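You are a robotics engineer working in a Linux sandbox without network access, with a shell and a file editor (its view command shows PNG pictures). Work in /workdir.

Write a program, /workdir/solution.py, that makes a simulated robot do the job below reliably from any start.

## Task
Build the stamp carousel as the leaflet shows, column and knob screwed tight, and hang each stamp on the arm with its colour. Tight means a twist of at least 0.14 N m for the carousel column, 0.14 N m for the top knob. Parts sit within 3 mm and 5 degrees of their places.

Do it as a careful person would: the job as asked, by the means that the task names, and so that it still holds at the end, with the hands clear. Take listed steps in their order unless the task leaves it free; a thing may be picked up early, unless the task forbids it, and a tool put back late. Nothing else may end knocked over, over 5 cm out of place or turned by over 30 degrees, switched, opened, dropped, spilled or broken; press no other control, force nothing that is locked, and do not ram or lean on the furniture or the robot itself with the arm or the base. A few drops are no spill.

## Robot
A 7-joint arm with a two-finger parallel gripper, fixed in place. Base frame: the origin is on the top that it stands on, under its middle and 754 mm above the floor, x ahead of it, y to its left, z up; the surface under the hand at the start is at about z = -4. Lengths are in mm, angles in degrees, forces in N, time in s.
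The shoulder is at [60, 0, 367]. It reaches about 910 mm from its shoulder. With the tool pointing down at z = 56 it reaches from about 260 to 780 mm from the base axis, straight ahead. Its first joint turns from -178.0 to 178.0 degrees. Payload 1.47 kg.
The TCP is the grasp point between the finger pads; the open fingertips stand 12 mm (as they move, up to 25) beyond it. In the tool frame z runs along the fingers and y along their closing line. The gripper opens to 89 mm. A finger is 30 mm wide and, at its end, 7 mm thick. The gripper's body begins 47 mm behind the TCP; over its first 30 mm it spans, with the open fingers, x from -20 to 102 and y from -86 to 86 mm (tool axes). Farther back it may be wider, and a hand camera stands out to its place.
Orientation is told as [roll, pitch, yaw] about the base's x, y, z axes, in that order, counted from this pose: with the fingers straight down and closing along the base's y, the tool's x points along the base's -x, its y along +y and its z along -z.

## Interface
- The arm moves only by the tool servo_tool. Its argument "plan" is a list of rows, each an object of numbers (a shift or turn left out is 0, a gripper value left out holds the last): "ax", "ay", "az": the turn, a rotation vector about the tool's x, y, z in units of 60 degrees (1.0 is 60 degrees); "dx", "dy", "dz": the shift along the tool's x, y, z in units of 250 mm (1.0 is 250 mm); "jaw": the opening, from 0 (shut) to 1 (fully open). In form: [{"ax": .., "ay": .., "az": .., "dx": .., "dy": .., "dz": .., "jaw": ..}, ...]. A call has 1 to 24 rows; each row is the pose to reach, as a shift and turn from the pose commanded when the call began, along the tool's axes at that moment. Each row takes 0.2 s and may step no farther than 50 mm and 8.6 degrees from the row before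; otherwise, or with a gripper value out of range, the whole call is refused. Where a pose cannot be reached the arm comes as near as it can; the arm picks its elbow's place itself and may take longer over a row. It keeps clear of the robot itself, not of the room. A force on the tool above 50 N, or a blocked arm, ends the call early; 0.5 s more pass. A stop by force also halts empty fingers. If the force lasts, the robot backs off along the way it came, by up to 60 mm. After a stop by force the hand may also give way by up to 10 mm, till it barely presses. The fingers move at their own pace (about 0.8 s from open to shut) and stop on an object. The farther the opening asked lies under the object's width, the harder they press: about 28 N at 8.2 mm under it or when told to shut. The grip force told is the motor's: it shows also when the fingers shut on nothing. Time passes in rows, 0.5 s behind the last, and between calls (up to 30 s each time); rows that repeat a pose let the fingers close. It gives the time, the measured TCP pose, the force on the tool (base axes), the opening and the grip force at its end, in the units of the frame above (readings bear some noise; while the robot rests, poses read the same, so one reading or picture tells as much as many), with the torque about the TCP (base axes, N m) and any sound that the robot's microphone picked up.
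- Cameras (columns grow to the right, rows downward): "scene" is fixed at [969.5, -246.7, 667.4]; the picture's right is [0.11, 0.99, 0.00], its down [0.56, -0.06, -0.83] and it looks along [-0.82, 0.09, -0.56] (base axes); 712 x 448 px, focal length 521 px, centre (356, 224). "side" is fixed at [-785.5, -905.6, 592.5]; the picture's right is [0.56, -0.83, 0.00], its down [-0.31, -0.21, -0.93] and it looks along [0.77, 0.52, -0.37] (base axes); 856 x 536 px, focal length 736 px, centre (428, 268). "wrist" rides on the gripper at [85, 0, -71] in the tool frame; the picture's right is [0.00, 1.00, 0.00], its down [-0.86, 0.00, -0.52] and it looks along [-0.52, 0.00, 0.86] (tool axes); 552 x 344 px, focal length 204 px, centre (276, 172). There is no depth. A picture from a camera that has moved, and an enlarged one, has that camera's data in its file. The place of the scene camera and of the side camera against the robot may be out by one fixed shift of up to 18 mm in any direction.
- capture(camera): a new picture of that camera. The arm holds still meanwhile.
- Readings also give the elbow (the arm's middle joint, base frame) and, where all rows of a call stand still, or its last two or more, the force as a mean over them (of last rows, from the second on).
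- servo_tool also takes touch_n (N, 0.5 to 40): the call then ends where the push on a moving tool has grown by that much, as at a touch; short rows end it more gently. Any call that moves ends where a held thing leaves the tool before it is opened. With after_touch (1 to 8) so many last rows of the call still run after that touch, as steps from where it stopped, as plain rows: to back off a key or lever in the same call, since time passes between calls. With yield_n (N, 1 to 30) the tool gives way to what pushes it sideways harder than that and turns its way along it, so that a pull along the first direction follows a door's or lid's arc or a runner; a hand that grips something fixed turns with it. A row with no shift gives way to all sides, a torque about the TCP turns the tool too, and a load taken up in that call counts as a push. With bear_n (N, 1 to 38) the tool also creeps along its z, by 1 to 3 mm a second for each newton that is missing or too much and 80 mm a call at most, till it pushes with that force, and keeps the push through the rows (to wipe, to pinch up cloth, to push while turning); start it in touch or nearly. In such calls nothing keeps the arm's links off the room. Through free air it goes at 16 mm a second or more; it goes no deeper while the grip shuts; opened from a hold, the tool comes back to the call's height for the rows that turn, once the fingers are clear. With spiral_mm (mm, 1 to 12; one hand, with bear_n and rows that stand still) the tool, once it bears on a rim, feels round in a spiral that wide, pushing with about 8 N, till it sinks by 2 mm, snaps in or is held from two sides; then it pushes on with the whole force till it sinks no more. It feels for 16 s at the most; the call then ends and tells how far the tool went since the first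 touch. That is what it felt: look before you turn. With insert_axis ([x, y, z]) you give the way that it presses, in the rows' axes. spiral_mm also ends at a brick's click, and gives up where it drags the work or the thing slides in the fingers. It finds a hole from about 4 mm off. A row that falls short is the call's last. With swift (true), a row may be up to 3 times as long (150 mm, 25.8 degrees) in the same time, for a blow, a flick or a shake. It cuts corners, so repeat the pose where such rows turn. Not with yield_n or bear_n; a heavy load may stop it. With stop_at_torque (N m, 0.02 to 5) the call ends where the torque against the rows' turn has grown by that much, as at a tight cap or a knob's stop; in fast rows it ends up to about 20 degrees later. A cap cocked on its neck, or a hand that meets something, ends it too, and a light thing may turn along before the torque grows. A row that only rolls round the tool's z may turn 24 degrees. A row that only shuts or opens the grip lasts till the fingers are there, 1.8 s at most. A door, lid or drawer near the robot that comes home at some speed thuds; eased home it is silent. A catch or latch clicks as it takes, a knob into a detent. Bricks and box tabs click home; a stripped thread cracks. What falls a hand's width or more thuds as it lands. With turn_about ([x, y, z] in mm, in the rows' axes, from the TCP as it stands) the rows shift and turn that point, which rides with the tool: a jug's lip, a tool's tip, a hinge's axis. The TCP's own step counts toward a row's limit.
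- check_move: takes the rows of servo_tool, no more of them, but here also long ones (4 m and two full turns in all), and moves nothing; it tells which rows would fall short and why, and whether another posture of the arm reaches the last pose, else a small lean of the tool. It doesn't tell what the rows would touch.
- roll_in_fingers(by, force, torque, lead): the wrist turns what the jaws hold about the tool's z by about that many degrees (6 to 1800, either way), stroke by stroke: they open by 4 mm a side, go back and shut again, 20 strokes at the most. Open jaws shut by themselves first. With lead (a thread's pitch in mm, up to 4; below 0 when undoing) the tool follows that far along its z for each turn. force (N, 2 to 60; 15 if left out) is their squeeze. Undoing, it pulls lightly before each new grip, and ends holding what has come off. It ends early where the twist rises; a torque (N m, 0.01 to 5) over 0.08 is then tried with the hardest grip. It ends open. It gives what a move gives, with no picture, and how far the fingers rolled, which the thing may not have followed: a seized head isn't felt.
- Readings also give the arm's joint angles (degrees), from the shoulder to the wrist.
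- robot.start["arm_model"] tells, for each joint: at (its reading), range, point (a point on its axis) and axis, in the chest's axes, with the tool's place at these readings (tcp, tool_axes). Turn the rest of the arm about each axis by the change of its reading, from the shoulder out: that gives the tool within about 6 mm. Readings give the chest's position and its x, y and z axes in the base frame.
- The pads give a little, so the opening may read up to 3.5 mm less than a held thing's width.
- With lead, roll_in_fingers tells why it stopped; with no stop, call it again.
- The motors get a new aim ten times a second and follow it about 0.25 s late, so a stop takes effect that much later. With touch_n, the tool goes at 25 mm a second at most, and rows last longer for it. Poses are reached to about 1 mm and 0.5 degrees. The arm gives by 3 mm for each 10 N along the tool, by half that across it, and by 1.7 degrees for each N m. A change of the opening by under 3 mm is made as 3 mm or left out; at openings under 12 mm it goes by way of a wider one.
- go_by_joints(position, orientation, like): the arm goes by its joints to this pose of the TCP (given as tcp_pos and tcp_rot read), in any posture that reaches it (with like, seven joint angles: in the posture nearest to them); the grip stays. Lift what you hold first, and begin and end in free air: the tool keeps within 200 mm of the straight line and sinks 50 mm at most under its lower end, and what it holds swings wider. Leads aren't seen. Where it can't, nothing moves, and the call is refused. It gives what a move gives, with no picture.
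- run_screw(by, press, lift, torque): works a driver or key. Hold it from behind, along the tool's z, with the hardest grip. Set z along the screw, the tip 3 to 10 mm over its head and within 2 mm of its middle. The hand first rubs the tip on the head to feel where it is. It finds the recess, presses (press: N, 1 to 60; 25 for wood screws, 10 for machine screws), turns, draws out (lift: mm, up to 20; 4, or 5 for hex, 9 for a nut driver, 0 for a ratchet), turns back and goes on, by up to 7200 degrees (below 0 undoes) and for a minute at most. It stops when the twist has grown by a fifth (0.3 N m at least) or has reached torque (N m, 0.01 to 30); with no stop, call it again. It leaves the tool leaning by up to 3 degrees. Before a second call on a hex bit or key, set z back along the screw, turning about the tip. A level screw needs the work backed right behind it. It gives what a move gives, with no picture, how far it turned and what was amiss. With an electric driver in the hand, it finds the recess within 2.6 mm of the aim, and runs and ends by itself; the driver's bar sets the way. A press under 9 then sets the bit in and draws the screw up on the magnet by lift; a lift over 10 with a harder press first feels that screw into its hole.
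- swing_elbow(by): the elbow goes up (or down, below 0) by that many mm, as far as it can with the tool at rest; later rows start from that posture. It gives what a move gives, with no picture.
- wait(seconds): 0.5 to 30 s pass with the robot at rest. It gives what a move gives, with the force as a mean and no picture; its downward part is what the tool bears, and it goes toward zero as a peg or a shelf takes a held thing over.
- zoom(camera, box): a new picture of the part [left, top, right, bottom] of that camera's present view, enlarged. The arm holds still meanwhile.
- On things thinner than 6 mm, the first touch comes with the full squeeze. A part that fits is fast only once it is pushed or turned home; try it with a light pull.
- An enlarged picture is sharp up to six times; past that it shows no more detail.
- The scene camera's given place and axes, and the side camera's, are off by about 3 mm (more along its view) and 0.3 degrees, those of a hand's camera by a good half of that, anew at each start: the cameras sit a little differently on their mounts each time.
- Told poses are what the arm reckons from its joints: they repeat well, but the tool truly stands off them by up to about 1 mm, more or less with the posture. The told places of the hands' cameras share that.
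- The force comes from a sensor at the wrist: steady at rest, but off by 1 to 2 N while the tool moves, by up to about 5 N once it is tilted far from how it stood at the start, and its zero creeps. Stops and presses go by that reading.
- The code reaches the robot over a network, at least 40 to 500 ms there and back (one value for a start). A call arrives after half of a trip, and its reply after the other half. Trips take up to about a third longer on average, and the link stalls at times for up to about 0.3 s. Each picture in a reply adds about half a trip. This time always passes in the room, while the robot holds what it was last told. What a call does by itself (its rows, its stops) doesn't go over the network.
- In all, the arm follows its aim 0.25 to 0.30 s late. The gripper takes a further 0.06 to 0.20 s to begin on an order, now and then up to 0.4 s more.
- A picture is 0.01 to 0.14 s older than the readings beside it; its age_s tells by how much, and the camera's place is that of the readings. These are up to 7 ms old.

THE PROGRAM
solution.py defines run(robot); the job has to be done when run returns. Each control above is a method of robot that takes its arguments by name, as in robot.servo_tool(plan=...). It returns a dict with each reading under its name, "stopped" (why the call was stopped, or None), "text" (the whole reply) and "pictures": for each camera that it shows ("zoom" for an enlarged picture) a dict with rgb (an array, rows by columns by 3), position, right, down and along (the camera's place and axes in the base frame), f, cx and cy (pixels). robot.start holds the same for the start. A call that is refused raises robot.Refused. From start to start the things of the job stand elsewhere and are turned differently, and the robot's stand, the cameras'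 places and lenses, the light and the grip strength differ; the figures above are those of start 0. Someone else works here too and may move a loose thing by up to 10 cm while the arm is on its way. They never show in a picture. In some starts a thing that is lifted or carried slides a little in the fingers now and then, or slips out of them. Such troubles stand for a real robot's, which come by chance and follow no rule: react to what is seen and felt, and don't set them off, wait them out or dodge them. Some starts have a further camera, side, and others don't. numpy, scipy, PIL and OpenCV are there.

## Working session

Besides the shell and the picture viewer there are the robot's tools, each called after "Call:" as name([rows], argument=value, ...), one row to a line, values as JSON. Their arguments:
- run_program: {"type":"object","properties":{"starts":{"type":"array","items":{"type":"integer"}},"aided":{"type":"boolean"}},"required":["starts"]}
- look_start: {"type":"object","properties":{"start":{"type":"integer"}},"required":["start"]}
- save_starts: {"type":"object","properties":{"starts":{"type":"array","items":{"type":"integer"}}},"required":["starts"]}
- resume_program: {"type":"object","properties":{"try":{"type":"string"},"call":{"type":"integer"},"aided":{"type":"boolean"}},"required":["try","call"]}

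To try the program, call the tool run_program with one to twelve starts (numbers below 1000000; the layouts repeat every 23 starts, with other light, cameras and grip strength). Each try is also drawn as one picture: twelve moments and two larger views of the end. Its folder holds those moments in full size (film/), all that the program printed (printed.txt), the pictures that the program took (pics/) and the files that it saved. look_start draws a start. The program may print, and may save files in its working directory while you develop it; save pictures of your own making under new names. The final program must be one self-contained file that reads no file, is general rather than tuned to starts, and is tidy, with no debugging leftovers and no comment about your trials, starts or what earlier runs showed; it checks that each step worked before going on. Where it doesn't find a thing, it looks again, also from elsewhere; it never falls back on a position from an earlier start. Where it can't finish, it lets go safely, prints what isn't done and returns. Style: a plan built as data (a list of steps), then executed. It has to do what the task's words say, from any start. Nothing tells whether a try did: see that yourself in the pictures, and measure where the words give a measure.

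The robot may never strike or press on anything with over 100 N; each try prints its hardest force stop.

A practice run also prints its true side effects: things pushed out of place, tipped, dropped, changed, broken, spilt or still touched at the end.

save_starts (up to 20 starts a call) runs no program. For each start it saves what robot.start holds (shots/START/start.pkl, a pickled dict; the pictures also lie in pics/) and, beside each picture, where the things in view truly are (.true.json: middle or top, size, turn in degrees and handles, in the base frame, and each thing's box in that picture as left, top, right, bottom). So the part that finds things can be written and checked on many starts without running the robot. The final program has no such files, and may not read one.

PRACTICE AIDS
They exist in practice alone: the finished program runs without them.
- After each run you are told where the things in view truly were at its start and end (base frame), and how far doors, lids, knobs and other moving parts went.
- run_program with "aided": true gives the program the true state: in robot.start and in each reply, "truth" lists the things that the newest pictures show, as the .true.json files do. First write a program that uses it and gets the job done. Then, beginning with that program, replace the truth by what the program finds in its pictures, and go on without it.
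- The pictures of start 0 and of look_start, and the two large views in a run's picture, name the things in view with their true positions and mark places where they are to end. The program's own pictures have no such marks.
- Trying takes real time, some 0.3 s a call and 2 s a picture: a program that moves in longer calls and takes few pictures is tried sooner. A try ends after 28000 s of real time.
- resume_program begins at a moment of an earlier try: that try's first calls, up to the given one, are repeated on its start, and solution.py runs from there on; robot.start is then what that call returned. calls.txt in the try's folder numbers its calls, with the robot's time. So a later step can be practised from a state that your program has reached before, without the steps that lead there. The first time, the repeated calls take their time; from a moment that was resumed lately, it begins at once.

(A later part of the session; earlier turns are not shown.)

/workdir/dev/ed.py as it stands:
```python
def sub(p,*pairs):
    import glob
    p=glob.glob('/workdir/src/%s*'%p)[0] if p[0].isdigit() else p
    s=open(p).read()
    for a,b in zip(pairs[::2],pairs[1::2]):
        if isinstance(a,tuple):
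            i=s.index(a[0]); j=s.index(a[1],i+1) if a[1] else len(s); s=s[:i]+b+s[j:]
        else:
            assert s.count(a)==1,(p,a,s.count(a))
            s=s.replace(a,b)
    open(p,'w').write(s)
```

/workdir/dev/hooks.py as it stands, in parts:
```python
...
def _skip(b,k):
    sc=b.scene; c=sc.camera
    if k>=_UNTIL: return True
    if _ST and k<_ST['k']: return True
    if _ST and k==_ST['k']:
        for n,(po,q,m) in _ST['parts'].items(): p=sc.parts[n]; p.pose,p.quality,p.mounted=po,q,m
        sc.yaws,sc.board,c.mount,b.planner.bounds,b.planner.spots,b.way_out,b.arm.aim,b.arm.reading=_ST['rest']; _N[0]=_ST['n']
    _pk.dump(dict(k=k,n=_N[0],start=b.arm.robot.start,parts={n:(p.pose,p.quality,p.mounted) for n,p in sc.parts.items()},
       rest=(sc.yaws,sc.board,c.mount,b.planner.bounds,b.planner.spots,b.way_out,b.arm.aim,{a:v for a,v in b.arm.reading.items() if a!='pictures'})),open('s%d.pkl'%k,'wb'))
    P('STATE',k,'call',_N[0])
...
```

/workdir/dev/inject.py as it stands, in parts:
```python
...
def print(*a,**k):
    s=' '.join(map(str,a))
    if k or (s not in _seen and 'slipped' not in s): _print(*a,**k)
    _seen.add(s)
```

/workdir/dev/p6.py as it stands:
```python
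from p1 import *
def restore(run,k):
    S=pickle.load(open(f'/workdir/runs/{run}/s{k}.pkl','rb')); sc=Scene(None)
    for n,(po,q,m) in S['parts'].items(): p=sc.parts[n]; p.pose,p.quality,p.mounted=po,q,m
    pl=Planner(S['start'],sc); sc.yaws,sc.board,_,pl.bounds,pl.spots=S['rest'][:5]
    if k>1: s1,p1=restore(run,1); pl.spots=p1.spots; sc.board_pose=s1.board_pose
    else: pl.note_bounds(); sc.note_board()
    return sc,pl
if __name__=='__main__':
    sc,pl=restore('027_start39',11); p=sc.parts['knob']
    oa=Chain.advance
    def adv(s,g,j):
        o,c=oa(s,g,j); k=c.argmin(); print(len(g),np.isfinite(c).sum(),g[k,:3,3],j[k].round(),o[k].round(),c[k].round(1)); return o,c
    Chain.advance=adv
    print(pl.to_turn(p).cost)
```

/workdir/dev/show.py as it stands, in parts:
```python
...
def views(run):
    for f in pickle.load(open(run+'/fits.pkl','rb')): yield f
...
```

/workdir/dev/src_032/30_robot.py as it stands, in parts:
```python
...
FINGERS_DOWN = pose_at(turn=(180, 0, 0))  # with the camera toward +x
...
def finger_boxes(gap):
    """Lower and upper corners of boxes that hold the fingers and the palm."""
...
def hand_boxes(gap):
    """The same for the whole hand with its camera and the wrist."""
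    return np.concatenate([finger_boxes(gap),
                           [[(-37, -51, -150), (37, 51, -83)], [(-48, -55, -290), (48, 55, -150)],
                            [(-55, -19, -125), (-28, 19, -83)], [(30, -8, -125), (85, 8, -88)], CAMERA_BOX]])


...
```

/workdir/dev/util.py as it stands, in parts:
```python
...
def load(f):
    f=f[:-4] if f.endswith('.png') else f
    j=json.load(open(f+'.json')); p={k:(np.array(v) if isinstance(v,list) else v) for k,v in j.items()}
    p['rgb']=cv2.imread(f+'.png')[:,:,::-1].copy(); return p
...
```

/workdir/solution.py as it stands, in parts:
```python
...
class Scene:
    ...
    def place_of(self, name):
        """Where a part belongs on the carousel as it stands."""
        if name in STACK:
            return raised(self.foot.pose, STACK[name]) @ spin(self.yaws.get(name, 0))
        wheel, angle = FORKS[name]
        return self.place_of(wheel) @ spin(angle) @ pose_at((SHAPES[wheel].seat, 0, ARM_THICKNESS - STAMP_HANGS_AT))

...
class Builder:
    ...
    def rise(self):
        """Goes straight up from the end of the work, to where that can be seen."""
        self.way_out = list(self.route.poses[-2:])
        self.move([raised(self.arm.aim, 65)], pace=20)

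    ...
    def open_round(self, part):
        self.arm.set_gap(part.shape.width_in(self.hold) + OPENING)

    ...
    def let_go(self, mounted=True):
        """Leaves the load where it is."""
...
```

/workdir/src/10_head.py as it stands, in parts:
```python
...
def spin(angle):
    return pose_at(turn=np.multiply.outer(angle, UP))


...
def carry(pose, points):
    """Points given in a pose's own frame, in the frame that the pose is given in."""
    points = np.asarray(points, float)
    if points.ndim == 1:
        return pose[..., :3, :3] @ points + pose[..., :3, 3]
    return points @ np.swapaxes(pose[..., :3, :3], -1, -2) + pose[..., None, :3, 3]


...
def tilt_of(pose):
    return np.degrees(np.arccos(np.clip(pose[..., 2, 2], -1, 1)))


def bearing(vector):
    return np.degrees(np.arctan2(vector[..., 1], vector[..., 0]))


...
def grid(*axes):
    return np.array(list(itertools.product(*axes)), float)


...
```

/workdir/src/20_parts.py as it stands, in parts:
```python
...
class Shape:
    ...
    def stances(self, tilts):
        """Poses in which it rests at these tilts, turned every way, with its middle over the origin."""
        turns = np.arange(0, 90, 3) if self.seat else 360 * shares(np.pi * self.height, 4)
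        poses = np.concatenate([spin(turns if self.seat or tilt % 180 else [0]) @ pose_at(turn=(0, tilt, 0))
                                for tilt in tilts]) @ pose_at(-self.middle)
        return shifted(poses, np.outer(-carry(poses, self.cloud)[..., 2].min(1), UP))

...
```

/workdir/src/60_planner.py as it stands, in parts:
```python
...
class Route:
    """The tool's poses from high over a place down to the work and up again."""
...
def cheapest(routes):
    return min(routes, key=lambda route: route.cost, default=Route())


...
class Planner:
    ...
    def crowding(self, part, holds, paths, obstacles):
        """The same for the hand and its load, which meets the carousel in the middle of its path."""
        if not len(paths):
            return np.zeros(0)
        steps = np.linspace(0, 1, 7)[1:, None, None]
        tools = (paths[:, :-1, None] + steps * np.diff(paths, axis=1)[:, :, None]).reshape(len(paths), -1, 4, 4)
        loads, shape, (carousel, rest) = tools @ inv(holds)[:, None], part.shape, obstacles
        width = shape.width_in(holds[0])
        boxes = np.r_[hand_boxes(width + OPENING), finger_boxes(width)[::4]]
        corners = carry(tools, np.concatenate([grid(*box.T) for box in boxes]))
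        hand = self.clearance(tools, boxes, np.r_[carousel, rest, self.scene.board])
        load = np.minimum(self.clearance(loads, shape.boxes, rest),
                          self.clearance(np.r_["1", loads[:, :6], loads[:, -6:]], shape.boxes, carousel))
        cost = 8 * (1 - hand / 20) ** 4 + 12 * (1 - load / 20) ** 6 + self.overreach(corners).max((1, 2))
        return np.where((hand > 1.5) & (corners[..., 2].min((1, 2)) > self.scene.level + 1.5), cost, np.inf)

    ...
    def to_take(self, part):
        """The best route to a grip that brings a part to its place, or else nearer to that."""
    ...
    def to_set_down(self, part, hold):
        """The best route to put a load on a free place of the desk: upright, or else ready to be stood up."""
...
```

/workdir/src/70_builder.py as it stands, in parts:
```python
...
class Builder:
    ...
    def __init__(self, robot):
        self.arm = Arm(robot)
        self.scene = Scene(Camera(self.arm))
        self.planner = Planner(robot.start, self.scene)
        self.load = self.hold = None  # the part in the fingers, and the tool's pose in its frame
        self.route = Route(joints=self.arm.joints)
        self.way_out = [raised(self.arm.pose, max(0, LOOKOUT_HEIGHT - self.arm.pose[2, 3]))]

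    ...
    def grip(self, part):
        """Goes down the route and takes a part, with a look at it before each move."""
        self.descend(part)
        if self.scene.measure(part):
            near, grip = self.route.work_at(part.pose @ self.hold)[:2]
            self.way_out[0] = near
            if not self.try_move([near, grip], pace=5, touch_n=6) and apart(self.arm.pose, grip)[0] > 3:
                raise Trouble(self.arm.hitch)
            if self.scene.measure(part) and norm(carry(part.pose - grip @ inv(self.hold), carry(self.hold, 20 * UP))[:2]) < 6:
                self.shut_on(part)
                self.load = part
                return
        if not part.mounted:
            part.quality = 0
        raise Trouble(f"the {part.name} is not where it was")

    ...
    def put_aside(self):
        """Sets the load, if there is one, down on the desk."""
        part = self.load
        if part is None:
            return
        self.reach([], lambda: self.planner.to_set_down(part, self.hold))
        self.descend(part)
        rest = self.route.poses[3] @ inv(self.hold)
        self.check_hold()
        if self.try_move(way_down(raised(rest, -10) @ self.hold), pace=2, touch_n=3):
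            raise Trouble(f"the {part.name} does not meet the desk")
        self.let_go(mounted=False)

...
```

```bash
cd /workdir/dev && cat > q3.py <<'E'
from p6 import *
from show import views
run='033_start144'; sc,pl=restore(run,6); p=sc.parts['blue stamp']; f=max((f for f in views('/workdir/runs/'+run) if f[0]==385),key=lambda f:f[10])
sc.parts['orange stamp'].quality=0; p.pose=f[9]; r=pl.to_take(p); h=r.hold; print(r.cost,tilt_of(p.pose),tilt_of(h@FINGERS_DOWN),pl.to_set_down(p,h).cost)
ly=p.shape.stances(p.shape.tilts)[0]; g=ly@spin(-bearing(h[:3,2]))@h
print(g, carry(g,np.concatenate([grid(*b.T) for b in np.r_[hand_boxes(37),finger_boxes(23)]]))[:,2].min())
S=pickle.load(open(f'/workdir/runs/{run}/s6.pkl','rb')); print(len(S['rest'][4]),len(pl.spots))
E
python q3.py; sed -n 538,546p ../runs/033_start144/log.txt | cut -c1-150
```

```text
25.397982677313376 97.56719142868253 97.56719142868253 0.009512481659988668
[[-1.   -0.06  0.   23.73]
 [-0.06  1.    0.    1.41]
 [-0.    0.   -1.   29.38]
 [ 0.    0.    0.    1.  ]] 4.542841081905571
106 106
 562 STEP hang blue stamp
 566 SETDOWN
 566   route blue stamp cost inf
 566 TROUBLE there is no free way within the arm's reach
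 566 STEP hang blue stamp
 570 SETDOWN
 570   route blue stamp cost inf
 570 TROUBLE there is no free way within the arm's reach
 570 STATE 7 call 397
```

```bash
cd /workdir/dev && python - <<'E'
from ed import sub
sub('60','''        corners = carry(tools, np.concatenate([grid(*box.T) for box in boxes]))
''','''        corners = np.concatenate([grid(*box.T) for box in boxes])
        floors, corners = self.scene.level + np.maximum(norm(corners, axis=1) / 10 - 4, 1.5), carry(tools, corners)
''','(corners[..., 2].min((1, 2)) > self.scene.level + 1.5)','np.all(corners[..., 2] > floors, (1, 2))')
sub('70','''                self.load = part
''','''                self.load, self.way_back = part, replace(self.route, cost=99)
''','self.route = Route(joints','self.route = self.way_back = Route(joints',
'lambda: self.planner.to_set_down(part, self.hold))','lambda: cheapest([self.planner.to_set_down(part, self.hold), self.way_back]))')
sub('/workdir/dev/hooks.py',"sc.yaws,sc.board,c.mount,b.planner.bounds,b.planner.spots,b.way_out,b.arm.aim,b.arm.reading=","sc.yaws,sc.board,c.mount,b.planner.bounds,b.planner.spots,b.way_out,b.arm.aim,b.arm.reading,sc.board_pose=","if a!='pictures'})),","if a!='pictures'},sc.board_pose)),")
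E
cd .. && ./ll 033_start139 "INJECT yellow" 300 130 "examine|go_by|q 0.[0-4]|#[0-9]+ servo" | grep -E "TROUBLE|route|HOLD|ENTER" | head -14; ./tb 033_start139 9 0 4;  ./tb 033_start151 4 0 3
```

```text
TROUBLE the yellow stamp slipped out of the fingers
ENTER True ['yellow stamp']
route yellow stamp cost 22 lean -66 [-81. 13. -0. 94. -3. 108. -5.]
route yellow stamp cost 2.7 lean -66 [-144. 25. 52. 103. 17. 117. -142.]
HOLD 5 yellow stamp [-1.17 0.11 2.45] turn [0.26 4.51 0.2 ] q 0.96 E [1. 1.8 -2.5] tt 4
HOLD yellow stamp [1.08 0.09 -0.95] turn [0.15 0.11 0.22] q 0.91 E [0.8 0.5 -1.5] tt 5
TROUBLE the yellow stamp cannot go to its place as it was held
route yellow stamp cost 7.2 lean 10 [-110. -18. 24. 123. 10. 88. 0.]
TROUBLE the yellow stamp is not where it was
ENTER True ['yellow stamp']
route yellow stamp cost 3.8 lean 30 [-77. -8. 0. 115. -1. 103. -2.]
HOLD yellow stamp [1.97 0.25 -0.82] turn [-0.47 -1.08 0.2 ] q 0.97 E [-0.3 -0.2 -0.8] tt 1
route green stamp cost 5.6 lean 10 [-26. -6. -74. 108. -5. 84. 6.]
TROUBLE the green stamp slipped out of the fingers
#273 go_by t 495.8 [121.9,-327.6,383.2] F [0.2,0.0,-0.2] gap 88.8 [-113,-19,26,123,11,88,0] 
fit #274 small wheel q 0.91 [183.7 -359.1 -3.5] tilt 0.1 yaw -112.0 E [0.7 1.9 -2.5] tt 0 ty -112.0
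fit #275 Lstamp q 0.93 [2.5 -217.6 -3.6] tilt 0.3 yaw -0.0 E [0.5 3.3 -2.1] tt 0
fit #276 Lstamp q 0.67 [123.5 -286.7 -10.8] tilt 4.4 yaw 63.7 E [0.5 5.9 -9.4] tt 0
#278 [122.1,-328.2,383.4] F [0.29,0.0,0.04] gap 37.2 [-113,-18,26,122,11,88,0] 
#279 [119.0,-300.5,130.4] F [-0.4,-0.2,0.1] gap 37.2 [-111,3,29,150,5,41,5] 
fit #280 Lstamp q 0.51 [123.3 -285.4 -6.3] tilt 4.5 yaw 65.8 E [0.5 7. -4.9] tt 0
#281 [121.6,-293.1,63.0] F [0.1,-0.1,0.0] gap 37.2 [-109,18,26,150,-12,28,12] {'touch_n': 6} 
fit #282 Lstamp q 0.71 [122.2 -293.5 -2.3] tilt 4.2 yaw 69.0 E [-0.3 -0.9 -0.8] tt 0
TROUBLE the yellow stamp is not where it was
fit #299 Lstamp q 0.84 [268.1 -129. 63.7] tilt 0.9 yaw 86.6 E [-1.5 -1.6 -0.8] tt 3
HOLD green stamp [0.37 -0.12 0.01] turn [0.16 -1.02 -0.16] q 0.84 E [-1.5 -1.6 -0.8] tt 3
fit #300 large wheel q 0.49 [262.9 -231.8 92. ] tilt 0.8 yaw -94.7 E [-1. -0.9 -1. ] tt 3 ty -93.0
GAUGE large wheel 4 0.49 [-0.52 -0.89] -1.5
TROUBLE the carousel is not where it was
```

```bash
cd /workdir/dev && python - <<'E'
from ed import sub
sub('70',('    def let_go','    def put_aside'),'''    def let_go(self, rest=None):
        """Leaves the load where it is: at that pose on the desk, or else in its place on the carousel."""
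        part, self.load = self.load, None
        self.open_round(part)
        part.mounted = rest is None
        part.pose = self.scene.place_of(part.name) if part.mounted else rest
        self.rise()

''','self.let_go(mounted=False)','self.let_go(rest)')
E
cd .. && ./mk && cat dev/inject.py >> solution.py && cat >> dev/inject.py <<'E'
_p2=print
def print(*a,**k):
    if not a or a[0]!='Not done:': _p2(*a,**k)
E
./mk && cat dev/inject.py >> solution.py
```

```text
(no output)
```

Call:
run_program(starts=[152,153,154,155,156,157], aided=true)

```text
start 152: the program ran to its end; ended at 617 s after 449 calls; force stops 0; side effects: none; picture: runs/034_start152/film.png
truly, at the start (base frame, mm): carousel foot middle [274.0, -86.0, 13.0], turned -98.0 degrees; spacer tube middle [277.0, 287.0, 47.0], turned -102.0 degrees; round stamp middle [178.0, -438.0, 32.0], turned 77.0 degrees; round stamp middle [57.0, -276.0, 32.0], turned 63.0 degrees; round stamp middle [182.0, -222.0, 32.0], turned 159.0 degrees; round stamp middle [294.0, -361.0, 32.0], turned 134.0 degrees; large wheel middle [260.0, 120.0, 10.0], turned -72.0 degrees; round stamp middle [223.0, -479.0, 32.0], turned 63.0 degrees; round stamp middle [241.0, -435.0, 32.0], turned 158.0 degrees; round stamp middle [190.0, -340.0, 32.0], turned -134.0 degrees; round stamp middle [303.0, -483.0, 32.0], turned 89.0 degrees; small wheel middle [300.0, -255.0, 10.0], turned 90.0 degrees; carousel column middle [218.0, 299.0, 111.0], turned -102.0 degrees; top knob middle [348.0, 314.0, 16.0], turned -53.0 degrees; neighbouring cable flap middle [530.0, -365.0, 38.0], turned to 92.0 degrees (shut 0.0, open 105.0); leaflet middle [528.0, 129.0, 131.0], turned -100.0 degrees
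truly, at the end (base frame, mm): carousel foot middle [274.0, -86.0, 13.0], turned -98.0 degrees; spacer tube middle [271.0, -9.0, 35.0], turned -173.0 degrees; round stamp middle [250.0, -26.0, 85.0], turned 117.0 degrees; round stamp middle [213.0, -109.0, 85.0], turned 79.0 degrees; round stamp middle [297.0, -146.0, 85.0], turned 117.0 degrees; round stamp middle [333.0, -63.0, 85.0], turned 84.0 degrees; large wheel middle [274.0, -86.0, 105.0], turned 111.0 degrees; round stamp middle [223.0, -479.0, 32.0], turned 63.0 degrees; round stamp middle [241.0, -435.0, 32.0], turned 158.0 degrees; round stamp middle [190.0, -340.0, 32.0], turned -134.0 degrees; round stamp middle [303.0, -483.0, 32.0], turned 89.0 degrees; small wheel middle [300.0, -255.0, 10.0], turned 90.0 degrees; carousel column middle [274.0, -86.0, 119.0], turned 72.0 degrees; top knob middle [348.0, 314.0, 16.0], turned -52.0 degrees; leaflet middle [528.0, 129.0, 131.0], turned -100.0 degrees
truly, parts that move: neighbouring cable flap turns from 0 (shut) to 105 (open) degrees: 92 at the start, 92 to 92 on the way, 92 at the end
tighten the column - the column takes a twist of only 0.02 N m
INJECT large wheel [259.  81.  33.]
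INJECT blue stamp [  76. -250.   55.]
hang the blue stamp - the blue stamp cannot go to its place as it was held
INJECT spacer [274. -24. 280.]
slide on the spacer - there is no free way within the arm's reach
Stopped: there is no free way within the arm's reach.

start 153: the program ran to its end; ended at 1534 s after 916 calls; force stops 0; side effects: none; picture: runs/034_start153/film.png
truly, at the start (base frame, mm): carousel foot middle [341.0, 2.0, 12.0], turned 102.0 degrees; spacer tube middle [196.0, 341.0, 46.0], turned -73.0 degrees; round stamp middle [172.0, -360.0, 31.0], turned -85.0 degrees; round stamp middle [94.0, -268.0, 31.0], turned -42.0 degrees; round stamp middle [505.0, -379.0, 31.0], turned -99.0 degrees; round stamp middle [313.0, -251.0, 31.0], turned 23.0 degrees; large wheel middle [196.0, 204.0, 9.0], turned -78.0 degrees; round stamp middle [413.0, -381.0, 31.0], turned -100.0 degrees; round stamp middle [358.0, -214.0, 31.0], turned -64.0 degrees; round stamp middle [424.0, -257.0, 31.0], turned 155.0 degrees; round stamp middle [472.0, -322.0, 31.0], turned 152.0 degrees; small wheel middle [437.0, -157.0, 9.0], turned 15.0 degrees; carousel column middle [139.0, 323.0, 110.0], turned -73.0 degrees; top knob middle [276.0, 438.0, 8.0], turned 166.0 degrees; leaflet middle [470.0, 293.0, 130.0], turned -77.0 degrees; peg board middle [196.0, 341.0, 13.0], turned -73.0 degrees
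truly, at the end (base frame, mm): carousel foot middle [340.0, -1.0, 12.0], turned 96.0 degrees; spacer tube middle [340.0, -1.0, 151.0], turned 175.0 degrees; round stamp middle [290.0, -42.0, 84.0], turned 148.0 degrees; round stamp middle [381.0, -50.0, 84.0], turned 10.0 degrees; round stamp middle [389.0, 40.0, 84.0], turned -34.0 degrees; round stamp middle [299.0, 49.0, 84.0], turned -57.0 degrees; large wheel middle [340.0, -1.0, 104.0], turned -140.0 degrees; round stamp middle [309.0, -27.0, 178.0], turned -134.0 degrees; round stamp middle [367.0, -31.0, 178.0], turned -66.0 degrees; round stamp middle [371.0, 25.0, 178.0], turned -146.0 degrees; round stamp middle [314.0, 30.0, 178.0], turned -63.0 degrees; small wheel middle [340.0, -1.0, 198.0], turned -139.0 degrees; carousel column middle [340.0, -1.0, 118.0], turned 108.0 degrees; top knob middle [340.0, -1.0, 221.0], turned 136.0 degrees
truly, parts that move: neighbouring cable flap turns from 0 (shut) to 105 (open) degrees: 93.2 at the start, 93.2 to 93.2 on the way, 93.2 at the end
INJECT yellow stamp [291. -87. 159.]
INJECT green stamp [ 490. -305.  123.]
INJECT red stamp [ 203. -264.   54.]
hang the red stamp - the red stamp cannot go to its place as it was held
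hang the red stamp - the red stamp has turned in the fingers
INJECT spacer [221. 284. 105.]
INJECT small wheel [ 421. -131.  137.]
INJECT knob [299. 294.  66.]
hang the white stamp - the white stamp cannot go to its place as it was held
inspect the carousel - the wheels were out of line

start 154: the program ran to its end; ended at 1222 s after 768 calls; force stops 0; side effects: none; picture: runs/034_start154/film.png
truly, at the start (base frame, mm): carousel foot middle [234.0, -108.0, 6.0], turned -74.0 degrees; spacer tube middle [264.0, 269.0, 40.0], turned -88.0 degrees; round stamp middle [42.0, -236.0, 25.0], turned 29.0 degrees; round stamp middle [390.0, -456.0, 25.0], turned -122.0 degrees; round stamp middle [9.0, -374.0, 25.0], turned -114.0 degrees; round stamp middle [281.0, -506.0, 25.0], turned 157.0 degrees; large wheel middle [252.0, 113.0, 3.0], turned -65.0 degrees; round stamp middle [142.0, -307.0, 25.0], turned 74.0 degrees; round stamp middle [399.0, -80.0, 25.0], turned 5.0 degrees; round stamp middle [287.0, -370.0, 25.0], turned 0.0 degrees; round stamp middle [227.0, -296.0, 25.0], turned -103.0 degrees; small wheel middle [341.0, -270.0, 3.0], turned -3.0 degrees; carousel column middle [204.0, 267.0, 104.0], turned -88.0 degrees; top knob middle [237.0, 324.0, 2.0], turned 83.0 degrees; leaflet middle [501.0, 167.0, 124.0], turned -88.0 degrees
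truly, at the end (base frame, mm): carousel foot middle [234.0, -108.0, 6.0], turned -75.0 degrees; spacer tube middle [234.0, -109.0, 145.0], turned 42.0 degrees; round stamp middle [220.0, -45.0, 78.0], turned 132.0 degrees; round stamp middle [172.0, -122.0, 78.0], turned -44.0 degrees; round stamp middle [248.0, -171.0, 78.0], turned 136.0 degrees; round stamp middle [297.0, -94.0, 78.0], turned 87.0 degrees; large wheel middle [234.0, -108.0, 98.0], turned 103.0 degrees; round stamp middle [123.0, -351.0, 3.0], turned 160.0 degrees; round stamp middle [399.0, -80.0, 25.0], turned 5.0 degrees; round stamp middle [287.0, -370.0, 25.0], turned 0.0 degrees; round stamp middle [227.0, -296.0, 25.0], turned -103.0 degrees; small wheel middle [234.0, -108.0, 192.0], turned 100.0 degrees; carousel column middle [234.0, -108.0, 112.0], turned 70.0 degrees; top knob middle [179.0, -239.0, 5.0], turned 119.0 degrees
truly, parts that move: neighbouring cable flap turns from 0 (shut) to 105 (open) degrees: 96.6 at the start, 96.6 to 96.6 on the way, 96.6 at the end
INJECT green stamp [ 217. -236.  155.]
hang the green stamp - the green stamp cannot go to its place as it was held
INJECT spacer [243.  18. 169.]
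INJECT knob [236. 182.  61.]
screw on the knob - stopped in row 16: the force on the tool changed by as much as was ask
screw on the knob - the thread of the knob has not caught
Stopped: the thread of the knob has not caught.

start 155: the program ran to its end; ended at 1384 s after 867 calls; force stops 0; side effects: none; picture: runs/034_start155/film.png
truly, at the start (base frame, mm): carousel foot middle [225.0, -223.0, 5.0], turned -39.0 degrees; spacer tube middle [402.0, 120.0, 39.0], turned -131.0 degrees; round stamp middle [-7.0, -426.0, 25.0], turned 41.0 degrees; round stamp middle [26.0, -257.0, 25.0], turned -146.0 degrees; round stamp middle [-121.0, -293.0, 25.0], turned -171.0 degrees; round stamp middle [-69.0, -209.0, 25.0], turned -58.0 degrees; large wheel middle [294.0, -1.0, 2.0], turned -84.0 degrees; round stamp middle [-85.0, -424.0, 25.0], turned -76.0 degrees; round stamp middle [-43.0, -354.0, 25.0], turned -129.0 degrees; round stamp middle [131.0, -337.0, 25.0], turned -18.0 degrees; round stamp middle [-7.0, -561.0, 25.0], turned -33.0 degrees; small wheel middle [93.0, -474.0, 2.0], turned 157.0 degrees; carousel column middle [357.0, 159.0, 103.0], turned -131.0 degrees; top knob middle [477.0, 84.0, 14.0], turned -40.0 degrees; leaflet middle [512.0, -166.0, 124.0], turned -131.0 degrees; neighbouring cable flap middle [279.0, -572.0, 30.0], turned to 100.0 degrees (shut 0.0, open 105.0)
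truly, at the end (base frame, mm): carousel foot middle [221.0, -228.0, 5.0], turned -47.0 degrees; spacer tube middle [221.0, -228.0, 144.0], turned -141.0 degrees; round stamp middle [158.0, -214.0, 77.0], turned 26.0 degrees; round stamp middle [207.0, -290.0, 77.0], turned -168.0 degrees; round stamp middle [284.0, -242.0, 77.0], turned 44.0 degrees; round stamp middle [234.0, -165.0, 77.0], turned 115.0 degrees; large wheel middle [221.0, -228.0, 97.0], turned 168.0 degrees; round stamp middle [181.0, -217.0, 171.0], turned -121.0 degrees; round stamp middle [211.0, -267.0, 171.0], turned -121.0 degrees; round stamp middle [260.0, -238.0, 171.0], turned 148.0 degrees; round stamp middle [231.0, -188.0, 171.0], turned 69.0 degrees; small wheel middle [221.0, -227.0, 191.0], turned 166.0 degrees; carousel column middle [221.0, -228.0, 111.0], turned 38.0 degrees; top knob middle [221.0, -228.0, 214.0], turned 124.0 degrees
truly, parts that move: neighbouring cable flap turns from 0 (shut) to 105 (open) degrees: 100 at the start, 100 to 100 on the way, 100 at the end
INJECT column [312.  32. 161.]
hang the yellow stamp - the yellow stamp is not where it was
INJECT yellow stamp [  27. -222.  120.]
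INJECT spacer [342.   3. 100.]
INJECT knob [349. -70.  73.]
screw on the knob - the knob has turned in the fingers
screw on the knob - the thread of the knob has not caught
INJECT teal stamp [ 184. -306.  260.]
hang the teal stamp - the arm would fall short on its route
hang the teal stamp - the teal stamp cannot go to its place as it was held
INJECT purple stamp [  39. -336.   50.]

start 156: the program ran to its end; ended at 806 s after 510 calls; force stops 0; side effects: none; picture: runs/034_start156/film.png
truly, at the start (base frame, mm): carousel foot middle [261.0, -84.0, 14.0], turned -86.0 degrees; spacer tube middle [202.0, 292.0, 48.0], turned -86.0 degrees; round stamp middle [78.0, -401.0, 33.0], turned 97.0 degrees; round stamp middle [195.0, -234.0, 33.0], turned -86.0 degrees; round stamp middle [134.0, -297.0, 33.0], turned -23.0 degrees; round stamp middle [417.0, -353.0, 33.0], turned -177.0 degrees; large wheel middle [229.0, 135.0, 11.0], turned -55.0 degrees; round stamp middle [278.0, -263.0, 33.0], turned -90.0 degrees; round stamp middle [219.0, -302.0, 33.0], turned 28.0 degrees; round stamp middle [320.0, -477.0, 33.0], turned -66.0 degrees; round stamp middle [137.0, -459.0, 33.0], turned 107.0 degrees; small wheel middle [403.0, -242.0, 11.0], turned -20.0 degrees; carousel column middle [142.0, 287.0, 112.0], turned -86.0 degrees; top knob middle [218.0, 341.0, 10.0], turned -151.0 degrees; leaflet middle [455.0, 206.0, 132.0], turned -80.0 degrees; neighbouring cable flap middle [603.0, -273.0, 39.0], turned to 97.7 degrees (shut 0.0, open 105.0)
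truly, at the end (base frame, mm): carousel foot middle [261.0, -87.0, 14.0], turned -88.0 degrees; spacer tube middle [261.0, -86.0, 153.0], turned -149.0 degrees; round stamp middle [234.0, -145.0, 86.0], turned 115.0 degrees; round stamp middle [319.0, -114.0, 86.0], turned -42.0 degrees; round stamp middle [288.0, -28.0, 86.0], turned -55.0 degrees; round stamp middle [203.0, -60.0, 86.0], turned 38.0 degrees; large wheel middle [261.0, -87.0, 106.0], turned -115.0 degrees; round stamp middle [278.0, -263.0, 33.0], turned -90.0 degrees; round stamp middle [219.0, -302.0, 33.0], turned 28.0 degrees; round stamp middle [320.0, -477.0, 33.0], turned -66.0 degrees; round stamp middle [137.0, -459.0, 33.0], turned 107.0 degrees; small wheel middle [261.0, -87.0, 200.0], turned -115.0 degrees; carousel column middle [261.0, -87.0, 120.0], turned 40.0 degrees; top knob middle [134.0, 223.0, 14.0], turned 9.0 degrees; peg board middle [202.0, 291.0, 15.0], turned -85.0 degrees
truly, parts that move: neighbouring cable flap turns from 0 (shut) to 105 (open) degrees: 97.7 at the start, 97.7 to 97.7 on the way, 97.7 at the end
INJECT large wheel [243.  27. 279.]
INJECT blue stamp [ 211. -225.   57.]
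INJECT spacer [223. 164. 108.]
INJECT knob [232. 199.  69.]
screw on the knob - there is no free way within the arm's reach
screw on the knob - the arm cannot take the posture for its route
Stopped: the arm cannot take the posture for its route.

start 157: the program ran to its end; ended at 1335 s after 804 calls; force stops 0; side effects: none; picture: runs/034_start157/film.png
truly, at the start (base frame, mm): carousel foot middle [301.0, -177.0, 8.0], turned -87.0 degrees; spacer tube middle [279.0, 149.0, 42.0], turned -90.0 degrees; round stamp middle [36.0, -422.0, 27.0], turned -173.0 degrees; round stamp middle [393.0, -294.0, 27.0], turned 80.0 degrees; round stamp middle [118.0, -361.0, 27.0], turned 169.0 degrees; round stamp middle [222.0, -658.0, 27.0], turned -179.0 degrees; large wheel middle [302.0, 16.0, 5.0], turned 178.0 degrees; round stamp middle [245.0, -474.0, 27.0], turned -143.0 degrees; round stamp middle [134.0, -234.0, 27.0], turned 47.0 degrees; round stamp middle [387.0, -527.0, 27.0], turned 61.0 degrees; round stamp middle [287.0, -531.0, 27.0], turned 162.0 degrees; small wheel middle [387.0, -401.0, 6.0], turned 158.0 degrees; carousel column middle [219.0, 149.0, 106.0], turned -90.0 degrees; top knob middle [244.0, 232.0, 4.0], turned 155.0 degrees; leaflet middle [506.0, 52.0, 127.0], turned -91.0 degrees; neighbouring cable flap middle [558.0, -428.0, 33.0], turned to 96.3 degrees (shut 0.0, open 105.0)
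truly, at the end (base frame, mm): carousel foot middle [295.0, -178.0, 8.0], turned -103.0 degrees; spacer tube middle [295.0, -178.0, 147.0], turned 170.0 degrees; round stamp middle [300.0, -114.0, 80.0], turned 102.0 degrees; round stamp middle [231.0, -173.0, 80.0], turned -135.0 degrees; round stamp middle [290.0, -242.0, 80.0], turned -178.0 degrees; round stamp middle [359.0, -183.0, 80.0], turned 11.0 degrees; large wheel middle [295.0, -178.0, 100.0], turned 86.0 degrees; round stamp middle [299.0, -138.0, 174.0], turned -102.0 degrees; round stamp middle [255.0, -173.0, 174.0], turned 33.0 degrees; round stamp middle [290.0, -219.0, 174.0], turned 179.0 degrees; round stamp middle [335.0, -182.0, 174.0], turned 150.0 degrees; small wheel middle [295.0, -178.0, 194.0], turned 84.0 degrees; carousel column middle [295.0, -178.0, 114.0], turned -25.0 degrees; top knob middle [295.0, -178.0, 217.0], turned -179.0 degrees
truly, parts that move: neighbouring cable flap turns from 0 (shut) to 105 (open) degrees: 96.3 at the start, 96.3 to 96.3 on the way, 96.3 at the end
INJECT large wheel [301. -15. 204.]
slide on the large wheel - stopped in row 10: the force on the tool changed by as much as was ask
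slide on the large wheel - stopped in row 12: the force on the tool changed by as much as was ask
slide on the large wheel - stopped in row 14: the force on the tool changed by as much as was ask
INJECT blue stamp [ 294. -243.  192.]
hang the blue stamp - the blue stamp cannot go to its place as it was held
INJECT spacer [282.  96. 101.]
slide on the spacer - the spacer cannot go to its place as it was held
INJECT knob [269.  29.  64.]
INJECT teal stamp [ 371. -481.   52.]
INJECT orange stamp [ 255. -411.   52.]
```

```bash
cd /workdir && ./ll 034_start154 "INJECT knob" 400 135 "examine|go_by|q 0.[0-4]|#[0-9]+ servo|wait|stamp|STEP|wheel|SETDOWN|ENTER" | head -46; echo; ./ll 034_start156 "INJECT knob" 400 135 "examine|q 0.[0-4]|#[0-9]+ servo|wait|stamp|STEP|wheel|go_by|ENTER" | head -14
```

```text
INJECT knob [235.97 181.68 61.18]
TROUBLE the knob slipped out of the fingers
fit #519 knob q 0.51 [251 142 -8.4] tilt 0.0 yaw -0.0 E [2.4 1.7 -2.9] tt 89
fit #520 knob q 0.52 [249. 141 -3.4] tilt 19 yaw 52 E [2.4 2.7 1.5] tt 89
fit #521 knob q 0.52 [249 141. -3.6] tilt 18 yaw 52 E [2.5 2.6 1.4] tt 89
fit #523 knob q 0.62 [449 30 -4. ] tilt 24 yaw 116 E [199. -106 0.6] tt 89
fit #528 knob q 0.57 [251 140 -6.4] tilt 0.0 yaw -0.0 E [2.2 -0.3 -0.9] tt 89
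fit #529 knob q 0.80 [250 143 12] tilt 179 yaw -24 E [1.8 2.9 -3.1] tt 89
BORE -0.36
route knob cost 9.4 lean -0 [11. -19. 24. 133. 9. 65. 45.]
fit #542 knob q 0.55 [247 145 -4.1] tilt 21 yaw -31 E [1.6 2.8 0.6] tt 89
fit #550 knob q 0.67 [253 139 -2.5] tilt 23 yaw 97 E [3.2 2.9 2.1] tt 89
CONFIRM knob 0.67
fit #552 knob q 0.55 [251 138 -3.6] tilt 21 yaw 96 E [3. 0.9 1.1] tt 89
CONFIRMED 0.0
CONFIRMED 0.0
fit #557 knob q 0.66 [251 140 -3.8] tilt 28 yaw 98 E [0.5 4.4 0.4] tt 89
CONFIRMED 0.78
route knob cost 5.7 lean -0 [53. -14. 1. 130. -18. 81. -53.]
fit #559 knob q 0.59 [249 138 4.3] tilt 29 yaw 98 E [0.5 2.6 8.4] tt 89
fit #563 knob q 0.72 [249 142. 4.4] tilt 42 yaw 95 E [-3. 7.4 7.1] tt 89
TROUBLE row 16: touch
route knob cost 7.0 lean 20 [82. -16. -23. 130. -23. 83. 123.]
fit #575 knob q 0.51 [456. 42 -12] tilt 0.0 yaw 0.0 E [207. -98 -6.9] tt 89
fit #580 knob q 0.53 [247 138 -3.6] tilt 23 yaw 32 E [1.5 0.3 1.1] tt 89
fit #581 knob q 0.62 [247 141 -4. ] tilt 18 yaw 11 E [2.1 2. 0.9] tt 89
fit #584 knob q 0.57 [669 146 -2.7] tilt 22 yaw -156 E [416 3.5 2. ] tt 89
fit #589 knob q 0.77 [249 150. 4.2] tilt 90 yaw -81 E [2.4 -1.4 -0.9] tt 89
CONFIRM knob 0.77
fit #591 knob q 0.67 [249 148 4.3] tilt 91 yaw -83 E [2.1 -3. -1. ] tt 89
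CONFIRMED 0.78
route knob cost 21 lean -56 [-17. -16. 21. 135. 44. 69. 67.]
fit #596 knob q 0.98 [248 149 4.3] tilt 90 yaw -82 E [1. -1.9 -0.8] tt 89
fit #598 knob q 1.00 [246 151 2.9] tilt 90 yaw -77 E [0.1 0. -2.1] tt 89
carry cost inf
fit #606 knob q 0.80 [309. -101 328] tilt 5.0 yaw -0.1 E [-1.3 -1.5 5.7] tt 176
fit #608 knob q 0.91 [235 -107 219] tilt 5.0 yaw -0.1 E [-0.9 -2.7 0.2] tt 177
HOLD knob [-3.45 -0.13 0.51] turn [-0.14 4.85 0.06] q 0.91 E [-0.9 -2.7 0.2] tt 177
PULL -0.020000000000000018 height 9.076471813281103
TROUBLE the thread of the knob has not caught
route knob cost 1.1 lean -51 [-90. -12. -2. 132. 32. 84. 47.]
fit #621 knob q 0.96 [190 -308. 319] tilt 90 yaw -149 E [0.9 0.6 -2.5] tt 80
fit #623 knob q 0.96 [188 -233 65] tilt 89 yaw -149 E [1.6 0. -3.6] tt 81
HOLD knob [-0.47 0.31 -0.97] turn [0.03 0.5 -0.07] q 0.96 E [1.6 0. -3.6] tt 81
route knob cost 17 lean -50 [-90. -12. -2. 132. 33. 85. 47.]
fit #634 knob q 0.87 [185. -234 4. ] tilt 91 yaw -149 E [-2. -2.2 -1.2] tt 89

INJECT knob [231.92 198.53 69.18]
TROUBLE the knob slipped out of the fingers
fit #468 knob q 0.58 [131 231 7.1] tilt 34 yaw -32 E [1.7 4.5 1.8] tt 90
fit #469 knob q 0.55 [132 220 6.7] tilt 32 yaw 53 E [2. 1.7 1.6] tt 90
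fit #475 knob q 0.57 [132 221 4.7] tilt 24 yaw 53 E [0.2 2.7 0.3] tt 90
fit #476 knob q 0.56 [132 221 4.8] tilt 24 yaw 53 E [0.2 2.5 0.4] tt 90
fit #477 knob q 0.57 [732 254 8.5] tilt 43 yaw 159 E [591 33 2. ] tt 90
fit #481 knob q 0.51 [392 294 4.8] tilt 22 yaw 138 E [255 73 0.5] tt 90
fit #488 knob q 0.59 [134 222 4.7] tilt 24 yaw -10 E [5.2 -0.9 0.2] tt 90
fit #490 knob q 0.62 [535 280 4.5] tilt 17 yaw -157 E [399 55 0.5] tt 90
fit #502 knob q 0.55 [132 223 0.5] tilt 0.0 yaw -0.0 E [-1.5 0.9 -3. ] tt 90
fit #503 knob q 0.79 [134. 216 12] tilt 90 yaw 100 E [-1.8 4.3 -1.6] tt 90
route knob cost inf
TROUBLE there is no free way within the arm's reach
```

```bash
cd /workdir/dev && python show.py 034_start154 520 589 596 608 634 034_start156 503
```

```text
(no output)
```

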